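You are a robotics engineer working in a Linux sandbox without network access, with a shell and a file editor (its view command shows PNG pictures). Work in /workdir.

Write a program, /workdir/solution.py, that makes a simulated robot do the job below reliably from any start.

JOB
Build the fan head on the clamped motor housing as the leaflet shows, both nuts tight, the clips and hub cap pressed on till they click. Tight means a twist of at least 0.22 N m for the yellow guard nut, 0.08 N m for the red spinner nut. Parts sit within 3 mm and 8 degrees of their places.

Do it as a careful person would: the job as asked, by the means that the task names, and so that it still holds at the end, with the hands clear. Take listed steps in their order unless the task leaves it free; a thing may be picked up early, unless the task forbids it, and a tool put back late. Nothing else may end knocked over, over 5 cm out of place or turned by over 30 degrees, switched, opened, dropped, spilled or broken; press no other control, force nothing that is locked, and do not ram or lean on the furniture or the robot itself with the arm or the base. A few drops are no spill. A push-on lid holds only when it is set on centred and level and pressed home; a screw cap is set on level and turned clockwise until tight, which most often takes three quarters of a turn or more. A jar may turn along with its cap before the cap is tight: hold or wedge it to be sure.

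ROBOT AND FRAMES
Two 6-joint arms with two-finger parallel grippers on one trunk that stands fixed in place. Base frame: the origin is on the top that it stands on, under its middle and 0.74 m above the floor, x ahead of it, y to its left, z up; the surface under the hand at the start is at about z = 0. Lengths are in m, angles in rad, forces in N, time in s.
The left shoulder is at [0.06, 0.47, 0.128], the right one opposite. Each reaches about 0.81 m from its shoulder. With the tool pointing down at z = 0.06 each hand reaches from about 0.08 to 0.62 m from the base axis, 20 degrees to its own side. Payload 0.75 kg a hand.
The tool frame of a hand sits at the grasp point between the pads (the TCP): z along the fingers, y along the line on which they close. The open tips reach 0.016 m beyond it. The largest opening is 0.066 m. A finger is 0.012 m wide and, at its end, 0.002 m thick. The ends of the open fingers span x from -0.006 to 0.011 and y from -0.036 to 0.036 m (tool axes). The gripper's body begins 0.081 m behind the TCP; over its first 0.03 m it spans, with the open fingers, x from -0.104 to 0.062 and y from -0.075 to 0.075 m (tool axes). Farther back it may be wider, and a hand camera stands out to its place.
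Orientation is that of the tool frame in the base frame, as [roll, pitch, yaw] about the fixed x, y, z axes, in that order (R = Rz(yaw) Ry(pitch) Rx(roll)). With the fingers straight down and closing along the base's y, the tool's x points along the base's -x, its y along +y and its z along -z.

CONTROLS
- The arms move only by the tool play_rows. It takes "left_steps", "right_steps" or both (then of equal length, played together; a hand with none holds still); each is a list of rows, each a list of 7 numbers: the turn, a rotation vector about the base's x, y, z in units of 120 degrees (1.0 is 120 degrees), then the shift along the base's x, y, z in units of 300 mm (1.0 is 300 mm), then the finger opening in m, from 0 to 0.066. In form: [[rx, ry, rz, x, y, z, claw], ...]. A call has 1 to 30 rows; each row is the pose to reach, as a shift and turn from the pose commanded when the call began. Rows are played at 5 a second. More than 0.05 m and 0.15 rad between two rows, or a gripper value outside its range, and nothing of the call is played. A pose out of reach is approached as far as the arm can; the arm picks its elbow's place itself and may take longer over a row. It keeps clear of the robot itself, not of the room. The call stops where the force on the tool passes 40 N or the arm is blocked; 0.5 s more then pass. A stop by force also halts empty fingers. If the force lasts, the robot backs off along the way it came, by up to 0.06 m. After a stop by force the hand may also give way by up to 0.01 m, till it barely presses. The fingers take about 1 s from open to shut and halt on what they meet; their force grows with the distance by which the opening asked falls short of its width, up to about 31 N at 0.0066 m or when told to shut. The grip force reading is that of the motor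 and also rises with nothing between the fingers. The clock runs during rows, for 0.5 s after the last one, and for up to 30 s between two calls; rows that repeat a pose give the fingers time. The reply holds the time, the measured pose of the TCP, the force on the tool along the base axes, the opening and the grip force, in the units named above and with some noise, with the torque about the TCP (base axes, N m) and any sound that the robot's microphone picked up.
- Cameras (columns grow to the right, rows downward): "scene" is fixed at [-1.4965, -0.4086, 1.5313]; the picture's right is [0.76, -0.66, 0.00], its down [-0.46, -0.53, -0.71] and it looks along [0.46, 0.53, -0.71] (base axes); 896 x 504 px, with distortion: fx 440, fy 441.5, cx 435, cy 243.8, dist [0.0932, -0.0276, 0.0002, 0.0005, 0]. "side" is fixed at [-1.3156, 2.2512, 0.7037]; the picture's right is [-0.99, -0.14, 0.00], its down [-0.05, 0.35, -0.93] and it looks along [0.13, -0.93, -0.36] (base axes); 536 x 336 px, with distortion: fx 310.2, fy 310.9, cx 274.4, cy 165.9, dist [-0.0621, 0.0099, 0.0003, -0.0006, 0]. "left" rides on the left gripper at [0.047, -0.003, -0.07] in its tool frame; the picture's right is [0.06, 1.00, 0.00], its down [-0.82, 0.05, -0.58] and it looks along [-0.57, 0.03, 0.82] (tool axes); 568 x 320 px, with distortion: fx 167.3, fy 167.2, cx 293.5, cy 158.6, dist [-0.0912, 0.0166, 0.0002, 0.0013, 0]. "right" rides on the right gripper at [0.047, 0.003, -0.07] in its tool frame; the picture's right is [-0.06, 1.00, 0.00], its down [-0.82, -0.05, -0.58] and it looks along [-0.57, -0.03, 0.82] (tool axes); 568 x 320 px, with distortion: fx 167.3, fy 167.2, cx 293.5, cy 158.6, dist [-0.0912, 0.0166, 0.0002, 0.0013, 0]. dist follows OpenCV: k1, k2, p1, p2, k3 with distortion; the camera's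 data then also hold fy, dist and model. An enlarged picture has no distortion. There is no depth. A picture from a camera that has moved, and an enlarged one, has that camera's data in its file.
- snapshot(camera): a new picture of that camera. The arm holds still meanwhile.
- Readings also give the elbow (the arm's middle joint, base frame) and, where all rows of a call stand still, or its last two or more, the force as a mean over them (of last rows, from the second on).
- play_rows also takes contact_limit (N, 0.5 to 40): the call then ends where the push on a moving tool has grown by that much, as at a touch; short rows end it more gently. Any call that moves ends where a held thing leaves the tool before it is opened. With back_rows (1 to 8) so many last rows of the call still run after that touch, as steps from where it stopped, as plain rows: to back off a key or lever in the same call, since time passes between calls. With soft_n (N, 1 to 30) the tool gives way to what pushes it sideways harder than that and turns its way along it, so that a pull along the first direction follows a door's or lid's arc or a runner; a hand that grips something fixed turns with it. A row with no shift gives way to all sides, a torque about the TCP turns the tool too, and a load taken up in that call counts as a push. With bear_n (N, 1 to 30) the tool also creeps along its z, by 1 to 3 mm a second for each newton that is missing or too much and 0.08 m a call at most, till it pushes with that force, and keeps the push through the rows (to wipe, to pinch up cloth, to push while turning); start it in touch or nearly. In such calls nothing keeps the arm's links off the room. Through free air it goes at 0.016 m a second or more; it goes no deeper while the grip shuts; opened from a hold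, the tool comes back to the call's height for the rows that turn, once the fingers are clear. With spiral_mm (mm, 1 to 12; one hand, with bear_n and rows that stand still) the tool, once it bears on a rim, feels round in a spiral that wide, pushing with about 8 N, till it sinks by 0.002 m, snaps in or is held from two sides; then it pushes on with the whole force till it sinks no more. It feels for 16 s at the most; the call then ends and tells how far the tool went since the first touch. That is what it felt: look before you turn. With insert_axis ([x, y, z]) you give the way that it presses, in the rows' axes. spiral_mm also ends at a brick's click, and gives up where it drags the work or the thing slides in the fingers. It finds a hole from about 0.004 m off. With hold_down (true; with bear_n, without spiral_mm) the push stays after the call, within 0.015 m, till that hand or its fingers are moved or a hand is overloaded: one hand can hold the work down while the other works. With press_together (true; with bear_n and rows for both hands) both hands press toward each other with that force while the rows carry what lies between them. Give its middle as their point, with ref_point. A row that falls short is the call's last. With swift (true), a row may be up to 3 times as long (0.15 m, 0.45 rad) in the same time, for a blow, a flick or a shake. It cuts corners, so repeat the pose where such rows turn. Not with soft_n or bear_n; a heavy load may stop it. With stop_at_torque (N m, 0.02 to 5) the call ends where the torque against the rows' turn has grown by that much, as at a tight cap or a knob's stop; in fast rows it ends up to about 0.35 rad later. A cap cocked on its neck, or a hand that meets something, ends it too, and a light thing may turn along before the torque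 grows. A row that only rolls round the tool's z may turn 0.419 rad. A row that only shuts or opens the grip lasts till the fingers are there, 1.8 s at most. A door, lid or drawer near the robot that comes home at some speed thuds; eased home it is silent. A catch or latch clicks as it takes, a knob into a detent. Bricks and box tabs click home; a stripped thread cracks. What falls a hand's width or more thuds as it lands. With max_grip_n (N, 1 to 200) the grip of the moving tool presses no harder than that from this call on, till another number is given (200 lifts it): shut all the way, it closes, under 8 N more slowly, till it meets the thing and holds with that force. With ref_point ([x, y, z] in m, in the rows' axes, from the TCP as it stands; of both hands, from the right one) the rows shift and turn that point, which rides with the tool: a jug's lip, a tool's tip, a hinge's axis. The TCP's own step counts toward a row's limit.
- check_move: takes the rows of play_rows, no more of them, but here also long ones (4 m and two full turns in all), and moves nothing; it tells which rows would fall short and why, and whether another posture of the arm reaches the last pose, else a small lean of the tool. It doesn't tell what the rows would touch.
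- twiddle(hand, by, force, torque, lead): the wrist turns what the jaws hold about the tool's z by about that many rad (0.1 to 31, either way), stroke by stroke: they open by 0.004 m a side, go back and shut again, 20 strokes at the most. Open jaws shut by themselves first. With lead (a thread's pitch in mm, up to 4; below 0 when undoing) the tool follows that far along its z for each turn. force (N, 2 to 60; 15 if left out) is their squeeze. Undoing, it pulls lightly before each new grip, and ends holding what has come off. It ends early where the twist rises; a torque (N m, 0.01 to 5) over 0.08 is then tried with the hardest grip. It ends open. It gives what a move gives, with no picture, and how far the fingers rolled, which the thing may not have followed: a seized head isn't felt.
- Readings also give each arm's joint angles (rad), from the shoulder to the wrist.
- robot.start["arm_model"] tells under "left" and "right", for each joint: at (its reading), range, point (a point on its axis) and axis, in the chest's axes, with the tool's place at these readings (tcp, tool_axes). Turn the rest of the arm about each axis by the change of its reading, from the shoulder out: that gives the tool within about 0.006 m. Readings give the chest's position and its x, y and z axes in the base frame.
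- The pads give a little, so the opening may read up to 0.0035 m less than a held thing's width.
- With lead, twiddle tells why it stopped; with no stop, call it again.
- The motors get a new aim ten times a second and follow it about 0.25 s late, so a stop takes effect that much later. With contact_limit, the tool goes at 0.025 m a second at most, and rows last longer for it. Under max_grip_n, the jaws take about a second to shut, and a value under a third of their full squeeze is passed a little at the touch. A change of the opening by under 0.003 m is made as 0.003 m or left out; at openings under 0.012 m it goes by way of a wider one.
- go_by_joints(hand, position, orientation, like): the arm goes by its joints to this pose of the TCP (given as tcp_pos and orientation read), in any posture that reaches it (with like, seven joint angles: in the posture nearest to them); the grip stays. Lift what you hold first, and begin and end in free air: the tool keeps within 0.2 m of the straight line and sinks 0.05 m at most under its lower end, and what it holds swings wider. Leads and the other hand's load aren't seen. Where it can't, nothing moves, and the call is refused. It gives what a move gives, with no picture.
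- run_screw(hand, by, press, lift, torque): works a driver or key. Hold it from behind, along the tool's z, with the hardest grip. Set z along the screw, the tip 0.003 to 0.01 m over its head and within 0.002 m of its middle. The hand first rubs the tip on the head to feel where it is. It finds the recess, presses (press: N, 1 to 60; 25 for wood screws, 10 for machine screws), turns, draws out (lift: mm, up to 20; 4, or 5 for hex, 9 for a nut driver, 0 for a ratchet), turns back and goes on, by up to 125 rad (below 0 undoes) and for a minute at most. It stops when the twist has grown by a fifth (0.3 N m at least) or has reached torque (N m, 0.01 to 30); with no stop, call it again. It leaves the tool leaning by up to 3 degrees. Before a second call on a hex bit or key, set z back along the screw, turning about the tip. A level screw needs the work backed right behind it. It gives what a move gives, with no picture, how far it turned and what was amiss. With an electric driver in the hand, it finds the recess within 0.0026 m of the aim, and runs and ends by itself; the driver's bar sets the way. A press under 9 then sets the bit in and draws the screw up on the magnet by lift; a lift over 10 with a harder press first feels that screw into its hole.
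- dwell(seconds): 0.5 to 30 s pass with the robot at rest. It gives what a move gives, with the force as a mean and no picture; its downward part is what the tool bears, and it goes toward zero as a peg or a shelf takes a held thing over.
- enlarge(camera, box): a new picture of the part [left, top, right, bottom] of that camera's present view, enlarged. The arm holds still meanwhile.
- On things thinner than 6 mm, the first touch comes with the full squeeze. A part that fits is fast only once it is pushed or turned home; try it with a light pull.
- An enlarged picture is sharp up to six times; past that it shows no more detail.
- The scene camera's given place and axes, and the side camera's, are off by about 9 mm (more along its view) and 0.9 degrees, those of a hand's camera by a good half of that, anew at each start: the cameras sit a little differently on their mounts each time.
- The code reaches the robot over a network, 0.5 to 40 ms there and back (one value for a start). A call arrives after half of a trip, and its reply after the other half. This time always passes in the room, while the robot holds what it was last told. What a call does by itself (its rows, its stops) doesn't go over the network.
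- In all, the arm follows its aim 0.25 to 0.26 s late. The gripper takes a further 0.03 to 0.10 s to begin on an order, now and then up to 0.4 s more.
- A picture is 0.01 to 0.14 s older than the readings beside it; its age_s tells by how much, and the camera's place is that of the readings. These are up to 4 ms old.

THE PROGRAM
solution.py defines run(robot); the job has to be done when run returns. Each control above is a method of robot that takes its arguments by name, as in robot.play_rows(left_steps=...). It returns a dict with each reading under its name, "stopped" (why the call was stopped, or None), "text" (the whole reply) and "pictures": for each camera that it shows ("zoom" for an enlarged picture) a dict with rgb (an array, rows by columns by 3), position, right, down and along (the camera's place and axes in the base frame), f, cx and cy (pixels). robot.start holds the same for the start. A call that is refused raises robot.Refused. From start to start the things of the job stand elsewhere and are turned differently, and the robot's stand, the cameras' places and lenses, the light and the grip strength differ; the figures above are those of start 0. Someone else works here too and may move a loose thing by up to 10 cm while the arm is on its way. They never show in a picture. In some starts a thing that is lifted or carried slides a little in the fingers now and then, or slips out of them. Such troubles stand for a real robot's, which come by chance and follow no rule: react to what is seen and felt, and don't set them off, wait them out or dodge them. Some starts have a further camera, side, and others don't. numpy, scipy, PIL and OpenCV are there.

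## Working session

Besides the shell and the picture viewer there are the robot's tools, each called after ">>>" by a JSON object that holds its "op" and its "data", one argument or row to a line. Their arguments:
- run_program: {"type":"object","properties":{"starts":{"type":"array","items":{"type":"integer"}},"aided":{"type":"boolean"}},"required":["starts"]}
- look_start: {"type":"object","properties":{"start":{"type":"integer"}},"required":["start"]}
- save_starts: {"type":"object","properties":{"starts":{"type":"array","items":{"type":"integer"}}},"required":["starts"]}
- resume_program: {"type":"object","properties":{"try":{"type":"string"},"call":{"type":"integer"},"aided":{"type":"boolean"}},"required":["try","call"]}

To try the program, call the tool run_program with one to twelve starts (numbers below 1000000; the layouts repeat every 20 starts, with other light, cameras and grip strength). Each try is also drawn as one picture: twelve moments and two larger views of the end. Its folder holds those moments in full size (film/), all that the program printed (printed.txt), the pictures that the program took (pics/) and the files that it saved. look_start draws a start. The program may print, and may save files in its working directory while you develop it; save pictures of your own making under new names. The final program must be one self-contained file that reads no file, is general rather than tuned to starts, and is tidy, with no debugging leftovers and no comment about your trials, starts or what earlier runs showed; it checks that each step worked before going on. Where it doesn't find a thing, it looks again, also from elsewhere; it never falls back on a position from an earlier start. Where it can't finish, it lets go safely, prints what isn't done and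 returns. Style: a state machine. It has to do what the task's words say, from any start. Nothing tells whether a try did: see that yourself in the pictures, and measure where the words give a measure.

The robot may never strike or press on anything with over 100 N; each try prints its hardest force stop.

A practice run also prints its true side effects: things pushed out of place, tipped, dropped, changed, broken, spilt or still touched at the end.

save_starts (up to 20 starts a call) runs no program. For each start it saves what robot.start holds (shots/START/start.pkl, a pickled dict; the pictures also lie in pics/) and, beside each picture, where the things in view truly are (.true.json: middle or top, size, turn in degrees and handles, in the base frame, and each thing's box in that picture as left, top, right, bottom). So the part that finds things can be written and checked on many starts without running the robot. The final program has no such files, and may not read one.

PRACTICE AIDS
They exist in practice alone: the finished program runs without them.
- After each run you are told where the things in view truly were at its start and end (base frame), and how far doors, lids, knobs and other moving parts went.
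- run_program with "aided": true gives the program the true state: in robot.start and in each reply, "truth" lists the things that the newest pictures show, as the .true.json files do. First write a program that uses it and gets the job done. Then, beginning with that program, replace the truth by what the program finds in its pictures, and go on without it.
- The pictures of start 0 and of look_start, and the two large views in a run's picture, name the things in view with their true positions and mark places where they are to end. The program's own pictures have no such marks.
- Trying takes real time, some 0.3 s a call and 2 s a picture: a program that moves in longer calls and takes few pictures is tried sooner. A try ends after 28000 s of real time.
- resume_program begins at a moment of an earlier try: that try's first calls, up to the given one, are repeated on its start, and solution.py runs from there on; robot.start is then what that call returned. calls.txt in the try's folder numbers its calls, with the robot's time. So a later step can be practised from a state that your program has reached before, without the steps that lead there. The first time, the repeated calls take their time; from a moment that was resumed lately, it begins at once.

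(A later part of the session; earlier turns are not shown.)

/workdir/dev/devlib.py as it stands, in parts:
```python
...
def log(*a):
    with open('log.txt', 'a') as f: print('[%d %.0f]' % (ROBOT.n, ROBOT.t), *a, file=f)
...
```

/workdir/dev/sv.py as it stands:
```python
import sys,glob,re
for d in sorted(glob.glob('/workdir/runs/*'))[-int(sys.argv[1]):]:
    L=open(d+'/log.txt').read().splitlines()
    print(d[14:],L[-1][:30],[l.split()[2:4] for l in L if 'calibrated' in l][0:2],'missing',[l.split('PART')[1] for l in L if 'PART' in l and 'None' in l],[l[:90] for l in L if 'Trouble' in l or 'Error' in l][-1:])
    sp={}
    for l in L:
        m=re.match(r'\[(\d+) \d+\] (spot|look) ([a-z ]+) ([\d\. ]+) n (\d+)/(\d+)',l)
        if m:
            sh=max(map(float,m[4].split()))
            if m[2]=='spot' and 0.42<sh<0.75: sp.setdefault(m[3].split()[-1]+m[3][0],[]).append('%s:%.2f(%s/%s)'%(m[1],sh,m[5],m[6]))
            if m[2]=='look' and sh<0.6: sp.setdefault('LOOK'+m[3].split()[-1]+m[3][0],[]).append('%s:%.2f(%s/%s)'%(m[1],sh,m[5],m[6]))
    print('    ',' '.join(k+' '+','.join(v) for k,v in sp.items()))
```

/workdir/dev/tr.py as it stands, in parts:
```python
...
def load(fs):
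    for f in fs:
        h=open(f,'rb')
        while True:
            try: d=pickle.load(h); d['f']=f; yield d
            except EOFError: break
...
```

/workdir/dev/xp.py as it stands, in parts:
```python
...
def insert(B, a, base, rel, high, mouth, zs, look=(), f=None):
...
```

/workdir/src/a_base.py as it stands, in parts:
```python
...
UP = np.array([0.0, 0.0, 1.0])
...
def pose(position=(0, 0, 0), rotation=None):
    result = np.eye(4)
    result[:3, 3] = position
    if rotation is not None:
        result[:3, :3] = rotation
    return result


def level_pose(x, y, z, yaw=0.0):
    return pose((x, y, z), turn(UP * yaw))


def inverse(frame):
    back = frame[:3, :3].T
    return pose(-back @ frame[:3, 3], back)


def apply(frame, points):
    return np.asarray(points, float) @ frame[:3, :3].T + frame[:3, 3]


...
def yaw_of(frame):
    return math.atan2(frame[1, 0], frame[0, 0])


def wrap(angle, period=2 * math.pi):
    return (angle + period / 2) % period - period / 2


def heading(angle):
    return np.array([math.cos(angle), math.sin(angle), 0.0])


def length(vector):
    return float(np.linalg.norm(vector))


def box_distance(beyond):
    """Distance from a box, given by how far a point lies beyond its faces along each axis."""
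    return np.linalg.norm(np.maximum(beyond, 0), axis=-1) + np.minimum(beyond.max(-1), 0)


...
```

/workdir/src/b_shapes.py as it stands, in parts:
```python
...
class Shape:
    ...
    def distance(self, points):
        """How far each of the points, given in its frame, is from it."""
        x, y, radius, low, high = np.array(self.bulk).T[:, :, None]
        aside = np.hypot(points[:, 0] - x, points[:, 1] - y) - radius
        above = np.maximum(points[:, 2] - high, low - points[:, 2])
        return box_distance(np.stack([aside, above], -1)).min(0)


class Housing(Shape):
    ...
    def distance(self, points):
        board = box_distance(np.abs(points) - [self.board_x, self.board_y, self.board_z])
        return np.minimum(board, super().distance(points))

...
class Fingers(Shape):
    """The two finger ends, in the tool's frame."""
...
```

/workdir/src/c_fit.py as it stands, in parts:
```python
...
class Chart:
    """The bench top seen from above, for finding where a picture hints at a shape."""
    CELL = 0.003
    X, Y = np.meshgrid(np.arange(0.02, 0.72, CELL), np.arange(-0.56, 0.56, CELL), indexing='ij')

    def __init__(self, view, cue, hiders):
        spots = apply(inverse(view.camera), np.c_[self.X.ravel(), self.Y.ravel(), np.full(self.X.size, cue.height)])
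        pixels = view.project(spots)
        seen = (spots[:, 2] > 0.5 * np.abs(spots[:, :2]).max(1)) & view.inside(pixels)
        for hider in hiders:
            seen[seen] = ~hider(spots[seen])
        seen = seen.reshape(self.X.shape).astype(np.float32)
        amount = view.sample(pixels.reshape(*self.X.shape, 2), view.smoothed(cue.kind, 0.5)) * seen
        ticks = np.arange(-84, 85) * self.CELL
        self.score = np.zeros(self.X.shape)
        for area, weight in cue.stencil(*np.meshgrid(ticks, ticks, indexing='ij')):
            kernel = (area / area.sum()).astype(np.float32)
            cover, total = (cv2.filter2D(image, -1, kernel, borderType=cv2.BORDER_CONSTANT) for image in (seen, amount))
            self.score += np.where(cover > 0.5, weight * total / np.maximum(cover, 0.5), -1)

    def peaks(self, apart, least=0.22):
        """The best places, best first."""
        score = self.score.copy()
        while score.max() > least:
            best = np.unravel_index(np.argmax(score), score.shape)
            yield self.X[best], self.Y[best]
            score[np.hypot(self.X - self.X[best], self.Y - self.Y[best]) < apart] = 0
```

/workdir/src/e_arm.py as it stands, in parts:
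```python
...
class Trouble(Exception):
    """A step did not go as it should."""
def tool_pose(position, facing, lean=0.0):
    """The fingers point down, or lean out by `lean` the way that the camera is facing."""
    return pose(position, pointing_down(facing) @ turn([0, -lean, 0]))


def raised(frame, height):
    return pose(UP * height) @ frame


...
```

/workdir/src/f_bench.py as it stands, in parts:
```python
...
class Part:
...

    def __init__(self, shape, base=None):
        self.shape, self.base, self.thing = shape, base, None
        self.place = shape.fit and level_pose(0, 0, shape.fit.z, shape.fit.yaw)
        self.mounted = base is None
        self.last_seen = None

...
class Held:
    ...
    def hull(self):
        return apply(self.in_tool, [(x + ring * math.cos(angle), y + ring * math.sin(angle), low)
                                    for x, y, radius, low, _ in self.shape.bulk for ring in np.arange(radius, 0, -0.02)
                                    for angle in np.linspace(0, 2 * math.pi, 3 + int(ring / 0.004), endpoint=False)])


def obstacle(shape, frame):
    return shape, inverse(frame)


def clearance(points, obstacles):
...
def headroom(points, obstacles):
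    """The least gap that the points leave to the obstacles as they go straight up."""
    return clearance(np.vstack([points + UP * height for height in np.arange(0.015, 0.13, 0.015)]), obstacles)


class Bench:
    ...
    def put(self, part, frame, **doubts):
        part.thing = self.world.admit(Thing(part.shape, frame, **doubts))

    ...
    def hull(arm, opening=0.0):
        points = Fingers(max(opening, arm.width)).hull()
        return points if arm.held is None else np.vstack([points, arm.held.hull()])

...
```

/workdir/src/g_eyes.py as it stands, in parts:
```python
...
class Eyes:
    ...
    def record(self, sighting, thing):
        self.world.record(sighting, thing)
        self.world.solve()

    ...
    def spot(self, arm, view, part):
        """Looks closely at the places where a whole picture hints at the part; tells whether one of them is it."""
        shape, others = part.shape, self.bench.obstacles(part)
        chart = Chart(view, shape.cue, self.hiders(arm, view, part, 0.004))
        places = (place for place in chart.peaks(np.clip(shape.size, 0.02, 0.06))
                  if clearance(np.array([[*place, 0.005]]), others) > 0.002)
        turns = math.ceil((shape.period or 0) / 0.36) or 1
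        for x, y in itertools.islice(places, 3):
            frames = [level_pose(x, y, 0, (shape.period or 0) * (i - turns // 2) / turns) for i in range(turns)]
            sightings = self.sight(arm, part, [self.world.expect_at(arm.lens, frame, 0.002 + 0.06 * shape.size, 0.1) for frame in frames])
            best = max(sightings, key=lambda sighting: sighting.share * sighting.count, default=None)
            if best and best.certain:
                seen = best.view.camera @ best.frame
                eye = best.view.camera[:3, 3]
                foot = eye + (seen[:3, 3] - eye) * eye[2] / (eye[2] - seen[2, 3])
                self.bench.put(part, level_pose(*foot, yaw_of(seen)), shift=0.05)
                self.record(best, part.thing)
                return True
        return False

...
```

```bash
cd /workdir && python3 dev/sv.py 9 | cut -c1-220; grep PART runs/028_start33/log.txt | head -4; cat > dev/lays.py <<'E'
import glob,re,numpy as np,math,sys,json
def layout(s):
    L=open(glob.glob(f'/workdir/runs/02[678]_start{s+20}/log.txt')[0]).read()
    T=[(m[1],np.array(list(map(float,m[2].split(','))))/1000,math.radians(float(m[3]))) for m in re.finditer(r'PART ([a-z ]+) \(array\(\[(.*?)\]\), (-?\d+)\)',L)]
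    if s==13:
        T+=[('fan motor',np.array([.305,-.118,0]),-1.),('teal rotor',np.array([.349,.25,0]),1.5),('yellow guard nut',np.array([.251,.41,0]),0),('red spinner nut',np.array([.321,-.169,0]),0),('teal hub cap',np.array([.236,-.299,0]),0)]
        T+=[('blue guard clip',np.array([x,y,0]),0) for x,y in((.353,-.085),(.309,-.272),(.164,.058),(.311,-.319))]
    return T
if __name__=='__main__':
    import cv2
    G=np.full((4*270,5*360,3),255,np.uint8)
    col={'fan motor':(0,0,0),'grey rear guard':(120,120,120),'teal rotor':(160,160,0),'white front guard':(200,100,200),'yellow guard nut':(0,200,230),'red spinner nut':(0,0,255),'teal hub cap':(0,130,0),'blue guard clip':(255,0,0)}
    R={'fan motor':.014,'grey rear guard':.097,'teal rotor':.078,'white front guard':.097,'yellow guard nut':.026,'red spinner nut':.012,'teal hub cap':.021,'blue guard clip':.008}
    for s in range(20):
        T=layout(s); ox,oy=s%5*360+180,s//5*270+235; P=lambda x,y:(int(ox-y*330),int(oy-x*330))
        cv2.putText(G,str(s),(ox-160,oy-210),0,0.6,(0,0,0))
        for sg in(1,-1):
            cv2.circle(G,P(.06,.47*sg),4,(0,0,0),-1);cv2.ellipse(G,P(.06,.47*sg),(int(.553*330),)*2,0,270 if sg==1 else 180,360 if sg==1 else 270,(200,200,200))
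        cv2.circle(G,P(0,0),10,(0,0,0))
        for n,p,yaw in T:
            x,y,_=p
            if n in col: cv2.circle(G,P(x,y),max(2,int(R[n]*330)),col[n],-1 if R[n]<.05 else 1)
            else:
                h='hous' in n
                b=cv2.boxPoints(((x,y),(.12,.14),math.degrees(yaw)) if h else ((x+.096,y),(.193,.42),0));cv2.polylines(G,[np.array([P(*q) for q in b])],True,(0,90,160))
                if h: cv2.circle(G,P(x,y),int(.117*330),(0,90,160)); print(s,len(T),np.round(p,3),round(math.degrees(yaw)),end='; ')
    cv2.imwrite('/workdir/dev/a.png',G)
E
python3 dev/lays.py
```

```text
028_start31 [56 54] cpu 7.155354761 [['calibrated', 'True'], ['calibrated', 'True']] missing [] []
     
028_start32 [58 60] cpu 8.552525618999999 [['calibrated', 'True'], ['calibrated', 'True']] missing [] []
     
028_start33 [63 61] cpu 14.343655403000001 [['in', 'sorted(B.arms,']] missing [' yellow guard nut None', ' teal rotor None', ' teal hub cap None', ' red spinner nut None', ' blue guard clip None', ' blue guard clip None'
     
028_start34 [70 78] cpu 10.34155565 [['calibrated', 'True'], ['calibrated', 'True']] missing [] []
     
028_start35 [68 75] cpu 10.356033134 [['calibrated', 'True'], ['calibrated', 'True']] missing [] []
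     LOOKhousingm 45:0.56(5/77)
028_start36 [59 69] cpu 9.319191341 [['calibrated', 'True'], ['calibrated', 'True']] missing [] []
     
028_start37 [90 96] cpu 15.445108942000001 [['calibrated', 'True'], ['calibrated', 'True']] missing [] []
     
028_start38 [55 64] cpu 8.156163938 [['calibrated', 'True'], ['calibrated', 'True']] missing [] []
     
028_start39 [68 68] cpu 11.971541934 [['calibrated', 'True'], ['calibrated', 'True']] missing [] []
     
[63 61] PART leaflet (array([ 405.2, -138. ,   -0. ]), -2)
[63 61] PART motor housing (array([171.6, -18.8,  -0. ]), -1)
[63 61] PART white front guard (array([  13.9, -195.8,    0. ]), -42)
[63 61] PART grey rear guard (array([125.4, 216.7,   0. ]), 23)
0 13 [ 0.255 -0.02   0.   ] 0; 1 13 [ 0.311 -0.014  0.   ] 0; 2 13 [ 0.369 -0.023 -0.   ] 179; 3 13 [0.305 0.03  0.   ] 0; 4 13 [ 0.318  0.03  -0.   ] 0; 5 13 [0.259 0.031 0.   ] 0; 6 13 [0.305 0.037 0.   ] 1; 7 13 [ 0.307 -0.022 -0.   ] 0; 8 13 [ 0.362 -0.022 -0.   ] 0; 9 13 [ 0.26  -0.021  0.   ] 0; 10 13 [0.304 0.03  0.   ] 0; 11 13 [ 0.352 -0.021  0.   ] 0; 12 13 [ 0.312 -0.018 -0.   ] 0; 13 13 [ 0.172 -0.019 -0.   ] -1; 14 13 [ 0.366 -0.022 -0.   ] 0; 15 13 [0.314 0.03  0.   ] 0; 16 13 [ 0.26  -0.021  0.   ] -1; 17 13 [ 0.214 -0.071 -0.   ] 0; 18 13 [0.309 0.032 0.   ] 0; 19 13 [0.315 0.026 0.   ] -1; 
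```

View /workdir/dev/a.png

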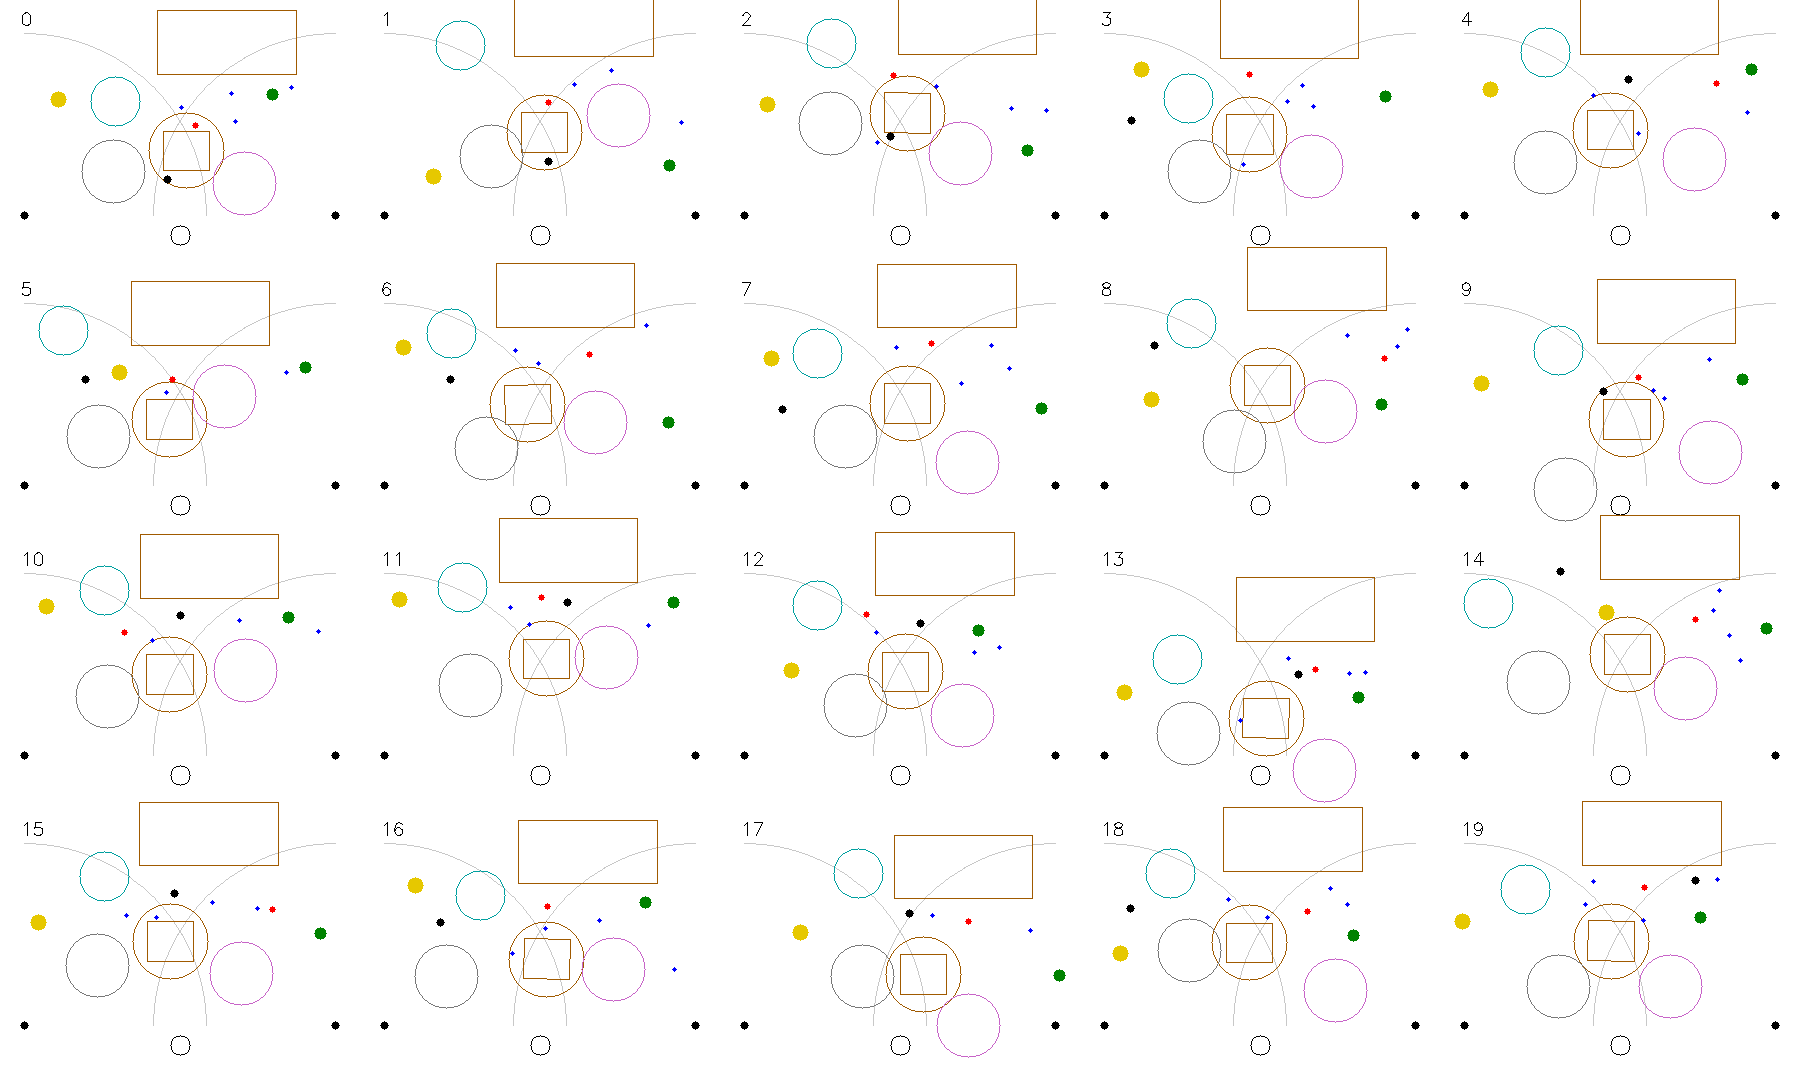

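```bash
cd /workdir && python3 - <<'E'
import sys,json,glob;sys.path.insert(0,'dev')
from lays import *
for s in range(20):
    T=layout(s);true={}
    for f in glob.glob(f'shots/{s}/pics/*.true.json'):
        for t in json.load(open(f))['things']: true[(t['name'],tuple(t['centre']))]=t
    out=[]
    for (n,c),t in true.items():
        if n in('leaflet','teal rotor'):continue
        d=min((p[:2]-c[:2] for m,p,_ in T if m==n),key=np.linalg.norm);out.append(d*1e3)
    out=np.array(out);m=np.median(out,0)
    print(s,m.round(0),np.abs(out-m).max().round(0),[tuple((p[:2]*1e3).round().astype(int).tolist()) for n,p,_ in T if 'clip' in n])
E
```

```text
0 [-5. -1.] 2.0 [(344, -169), (427, -157), (448, -338), (386, -6)]
1 [2. 7.] 237.0 [(341, -429), (497, -218), (455, -106), (340, -429)]
2 [ 9. -3.] 3.0 [(382, -339), (376, -444), (450, -110), (280, 68)]
3 [-4.  1.] 1.0 [(389, -161), (406, -83), (453, -128), (213, 49)]
4 [ 9. -0.] 4.0 [(372, -385), (306, -55), (423, 80), (372, -386)]
5 [-1.  1.] 1.0 [(340, 42), (402, -322), (402, -322), (402, -322)]
6 [-5.  8.] 46.0 [(468, 74), (430, 4), (543, -323), (543, -323)]
7 [-4. -2.] 2.0 [(368, -185), (414, -333), (476, 12), (482, -276)]
8 [ 2. -2.] 279.0 [(481, -418), (532, -448), (513, -265), (481, -418)]
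9 [ 1. -0.] 36.0 [(324, -136), (348, -100), (442, -271), (442, -271)]
10 [-6.  1.] 2.0 [(408, 84), (433, -419), (468, -181), (433, -419)]
11 [-8. -0.] 177.0 [(452, -330), (456, 30), (507, 88), (507, 88)]
12 [3. 3.] 174.0 [(388, -302), (372, -227), (432, 73), (432, 73)]
13 [0. 0.] 16.0 [(353, -85), (309, -272), (164, 58), (311, -319)]
14 [ 5. -2.] 3.0 [(348, -366), (423, -333), (498, -285), (560, -302)]
15 [ 5. -1.] 4.0 [(414, -235), (391, 162), (433, -99), (387, 72)]
16 [ 1. -2.] 6.0 [(353, -17), (378, -180), (278, 82), (229, -409)]
17 [ 4. -1.] 149.0 [(393, -99), (346, -396), (346, -396), (346, -396)]
18 [-0.  2.] 1.0 [(427, -265), (441, 97), (385, -22), (473, -215)]
19 [ 5. -1.] 4.0 [(427, 106), (500, -295), (378, -72), (497, 81)]
```

```bash
cd /workdir && python3 - <<'E'
import re
def sub(f,a,b):
    s=open(f).read(); assert s.count(a)==1,(f,a,s.count(a)); open(f,'w').write(s.replace(a,b))
sub('src/c_fit.py',"np.arange(0.02, 0.72, CELL), np.arange(-0.56, 0.56, CELL)","np.arange(-0.12, 0.74, CELL), np.arange(-0.62, 0.62, CELL)")
sub('src/g_eyes.py',"""                self.bench.put(part, level_pose(*foot, yaw_of(seen)), shift=0.05)
                self.record(best, part.thing)
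                return True
""","""                if clearance(foot[None] + UP * 0.005, others) > 0.004:
                    self.bench.put(part, level_pose(*foot, yaw_of(seen)), shift=0.05)
                    self.record(best, part.thing)
                    return True
""")
sub('src/f_bench.py',"""    def __init__(self, shape, base=None):
        self.shape, self.base, self.thing = shape, base, None
        self.place = shape.fit and level_pose(0, 0, shape.fit.z, shape.fit.yaw)
""","""    def __init__(self, shape, step=0, base=None, at=(0.0, 0.0)):
        self.shape, self.step, self.base, self.thing = shape, step, base, None
        self.place = shape.fit and level_pose(*at, shape.fit.z, shape.fit.yaw)
""")
E
cat > src/h_plan.py <<'E'

# ---------------------------------------------------------------- choosing parts, arms and grips

class Station:
    """A place where a part is taken or left, with what stands round it and the height that it is come to from."""
    LEANS = (0.0, 0.15, -0.15, 0.3, -0.3, 0.45, -0.45, 0.62, -0.62)
    FACINGS = 24

    def __init__(self, shape, frame, obstacles, seat=False):
        self.shape, self.frame, self.seat = shape, frame, seat
        middle = apply(frame, [UP * shape.top / 2])
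        self.obstacles = [(other, back) for other, back in obstacles if other.distance(apply(back, middle))[0] > 0]
        self.hull = Fingers(shape.hold.width + 0.006 if seat else shape.hold.opening).hull()
        self.rise = shape.fit.clear + 0.004 if seat else 0.02
        self.known = {}

    def grips(self):
        """Poses of the tool, in the part's frame, that grip it. A nut's upright grip has it on the wrist's axis."""
        hold = self.shape.hold
        corners = [(x, 0, Fingers.tip) for x in (Fingers.far, Fingers.near)]
        for lean in self.LEANS:
            pad = np.array([0.0 if self.shape.fit.thread and not lean else 0.0033, 0, Fingers.tip - hold.depth / 2])
            tool = tool_pose((0, 0, 0), 0.0, lean)
            tool[:3, 3] = -apply(tool, pad) * [1, 1, 0] + UP * (hold.floor - apply(tool, corners)[:, 2].min())
            for facing in np.arange(self.FACINGS) * 2 * math.pi / self.FACINGS:
                if not (hold.out and abs(wrap(facing - math.pi / 4, math.pi / 2)) < 0.3):
                    for side in (-1, 1) if hold.out else (0,):
                        yield lean, side, facing, level_pose(0, 0, 0, facing) @ tool @ pose((0, side * hold.out, 0))

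    def strain(self, arm, tool):
        strain = arm.strain(tool)
        return strain if strain == math.inf else max(strain, arm.strain(raised(tool, self.rise))) + 12 * (1 + tool[2, 2])

    def crowding(self, tool):
        points = apply(tool, self.hull)
        gap = min(clearance(points + UP * 0.002, self.obstacles), points[self.hull[:, 2] < -0.02, 2].min())
        if gap > 0.001:
            gap = min(gap, headroom(points, self.obstacles))
        return 5 * math.exp(-gap / 0.005) if gap > 0.001 else math.inf

    def easiest(self, arm, options):
        """Of options (kind, tool pose, choice), the effort and choice of each kind's easiest."""
        best = {}
        for strain, kind, tool, choice in sorted(((self.strain(arm, option[1]), *option) for option in options), key=first):
            to_beat = best.get(kind, (math.inf,))[0]
            if strain + 0.2 < to_beat:
                effort = strain + self.crowding(tool)
                if effort < to_beat:
                    best[kind] = effort, choice
        return best

    def ways(self, arm, keyed):
        """The easiest grip of each kind; grips of one kind differ only by a turn that the part may be given."""
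        if (arm, keyed) not in self.known:
            self.known[arm, keyed] = self.easiest(arm, [
                ((lean, side, keyed and round(wrap(facing + 0.001, keyed), 2)), self.frame @ grip, grip)
                for lean, side, facing, grip in self.grips() if not (lean and self.seat and self.shape.fit.thread)])
        return self.known[arm, keyed]

    def best_turn(self, arm):
        """The effort and turn with which the arm best leaves here what it holds."""
        period = self.seat and self.shape.keyed or 2 * math.pi / self.FACINGS
        turns = [level_pose(0, 0, 0, period * i) for i in range(round(2 * math.pi / period))]
        options = [(None, self.frame @ turned @ inverse(arm.held.in_tool), turned) for turned in turns]
        return self.easiest(arm, options).get(None, (math.inf, None))


class Move:
    """Taking a part with one arm and grip to a station."""

    def __init__(self, effort=math.inf, part=None, arm=None, grip=None, station=None):
        self.effort, self.part, self.arm, self.grip, self.station = effort, part, arm, grip, station

    def __lt__(self, other):
        return self.effort < other.effort


class Planner:
    DETOUR = 4.0    # effort of setting a part down and gripping it anew
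    SPOTS = [(x, y) for x in np.arange(0.10, 0.5, 0.04) for y in np.arange(-0.36, 0.37, 0.04)]

    def __init__(self, bench):
        self.bench = bench

    def scene(self, part):
        """What stands on the bench when this part's turn has come."""
        earlier = [other for other in self.bench.parts if other.step < part.step and not other.mounted]
        return self.bench.obstacles(part, *earlier) + [obstacle(other.shape, other.seat) for other in earlier]

    def source(self, part, later=False):
        return Station(part.shape, part.thing.frame, self.scene(part) if later else self.bench.obstacles(part))

    def seat(self, part, frame=None):
        return Station(part.shape, part.seat if frame is None else frame, self.scene(part), seat=True)

    def route(self, part, source, station):
        keyed = part.shape.keyed if station.seat else None
        moves = [Move(effort + station.ways(arm, keyed)[kind][0], part, arm, grip, station)
                 for arm in self.bench.arms for kind, (effort, grip) in source.ways(arm, keyed).items()
                 if kind in station.ways(arm, keyed)]
        return min(moves, default=Move())

    def spots(self, part, arms):
        """Free places on the bench, now and later; those that the given arms reach best come first."""
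        shape, obstacles = part.shape, self.bench.obstacles(part) + self.scene(part)
        ring = np.array([heading(angle) * shape.size + UP * z for angle in np.arange(0, 6.28, 0.4) for z in (0.005, 0.05, 0.09)])
        rated = []
        for spot in self.SPOTS:
            gap = clearance(ring + [*spot, 0], obstacles)
            if gap > 0.03 and clearance(np.array([[*spot, 0.005]]), obstacles) > shape.size:
                reaches = [length(spot - arm.chain.shoulder[:2]) for arm in arms]
                rated.append((sum(max(0, reach - 0.5, 0.34 - reach) for reach in reaches) - min(gap, 0.07), spot))
        return [Station(shape, level_pose(*spot, 0), obstacles) for _, spot in sorted(rated, key=first)[:8]]

    def detour(self, part, source, seat):
        """The best move to a free place from which the part can then be taken to its seat."""
        takers, givers = ([arm for arm in self.bench.arms if station.ways(arm, None)] for station in (source, seat))
        teams = [[arm] for arm in takers if arm in givers] or [self.bench.arms]
        best = Move()
        for team in teams if takers else []:
            for station in self.spots(part, team)[:8 // len(teams)]:
                move = self.route(part, source, station)
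                if move < best:
                    move.effort += self.DETOUR + self.route(part, station, seat).effort
                    best = min(best, move)
        return best

    def plan(self, part):
        source, seat = self.source(part), self.seat(part)
        move = self.route(part, source, seat)
        ease = min((effort for arm in self.bench.arms for effort, _ in source.ways(arm, None).values()), default=math.inf)
        return move if move.effort < ease + self.DETOUR + 1 else min(move, self.detour(part, source, seat))

    def allot(self, parts):
        """Gives like parts those of their places that suit them best."""
        places, seats = [part.place for part in parts], [self.seat(part) for part in parts]
        efforts = [[min(self.route(part, source, seat).effort, 2 * self.DETOUR) + length((source.frame - seat.frame)[:2, 3]) ** 2
                    for seat in seats] for part, source in zip(parts, map(self.source, parts))]
        order = min(itertools.permutations(range(len(parts))), key=lambda order: sum(row[i] for row, i in zip(efforts, order)))
        for part, i in zip(parts, order):
            part.place = places[i]

    def clear_up(self, parts):
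        """A move for one of these parts that would be hard to get at when its turn has come, if there is one."""
        for part in parts:
            now, later = (min((effort for arm in self.bench.arms for effort, _ in self.source(part, later).ways(arm, None).values()),
                              default=math.inf) for later in (False, True))
            if later > now + self.DETOUR / 2:
                move = self.detour(part, self.source(part), self.seat(part))
                if move.part:
                    return move
        return None

    def stowage(self, arm):
        """The best free place to set down what the arm holds."""
        options = [(station.best_turn(arm)[0], station) for station in self.spots(arm.held.part, [arm])]
        effort, station = min(options, key=first, default=(math.inf, None))
        if effort == math.inf:
            raise Trouble(f'there is no free place for the {arm.held.shape.name}')
        return station
E
python3 - <<'E'
def sub(f,a,b):
    s=open(f).read(); assert s.count(a)==1,(f,a,s.count(a)); open(f,'w').write(s.replace(a,b))
sub('/workdir/src/a_base.py',"""def box_distance(""","""def first(items):
    return items[0]


def box_distance(""")
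E
grep -n "first" /workdir/src/[a-g]*.py | grep -v "def first" | cut -c1-110 | head -40
```

```text
/workdir/src/a_base.py:48:def step_between(first, second):
/workdir/src/a_base.py:49:    relative = inverse(first) @ second
/workdir/src/b_shapes.py:28:    def line(self, first, second, outward, kind, count=8, seen=True):
/workdir/src/b_shapes.py:29:        first, second = np.array(first, float), np.array(second, float)
/workdir/src/b_shapes.py:31:        self.add(first + share * (second - first), (second - first) / length(secon
/workdir/src/b_shapes.py:65:        first, last = np.maximum(ends.min(0), 0), np.minimum(ends.max(0), 1)
/workdir/src/b_shapes.py:68:        gap = offset + np.clip(nearest, first, last)[:, None] * sight[:, :2]
/workdir/src/b_shapes.py:69:        hidden |= (first < last) & (np.linalg.norm(gap, axis=1) < radius + margin)
/workdir/src/b_shapes.py:311:            for first, second in zip(corners, corners[1:]):
/workdir/src/b_shapes.py:312:                out.line(first, second, np.cross(UP, second - first) / length(sec
/workdir/src/c_fit.py:171:        """The best places, best first."""
/workdir/src/d_world.py:5:    """A few numbers that the pictures are to tell, with how far off they may be at 
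/workdir/src/e_arm.py:98:    def sweep(self, first, second, stride=0.035):
/workdir/src/e_arm.py:99:        """Poses from `first` (left out) to `second`, swept round the shoulder."""
/workdir/src/e_arm.py:100:        start, change = self.polar(first), self.polar(second) - self.polar(first)
/workdir/src/f_bench.py:105:            first, last = (raised(tool, max(0, height - tool[2, 3])) for tool in (
/workdir/src/f_bench.py:107:                steps = [arm.polar(tool) for tool in [first, *arm.sweep(first, las
/workdir/src/f_bench.py:115:                    best = (merit, first, across, last)
/workdir/src/f_bench.py:122:        _, first, across, last = best
/workdir/src/f_bench.py:123:        up = [arm.eased(tool) for tool in arm.sweep(start, first, 0.02)[:-1]]
/workdir/src/f_bench.py:125:        if not arm.follow(up + across[not first[2, 3] > start[2, 3]:] + down, open
/workdir/src/g_eyes.py:93:        """Arms and poses to search from; those round the point `near` come first.""
```

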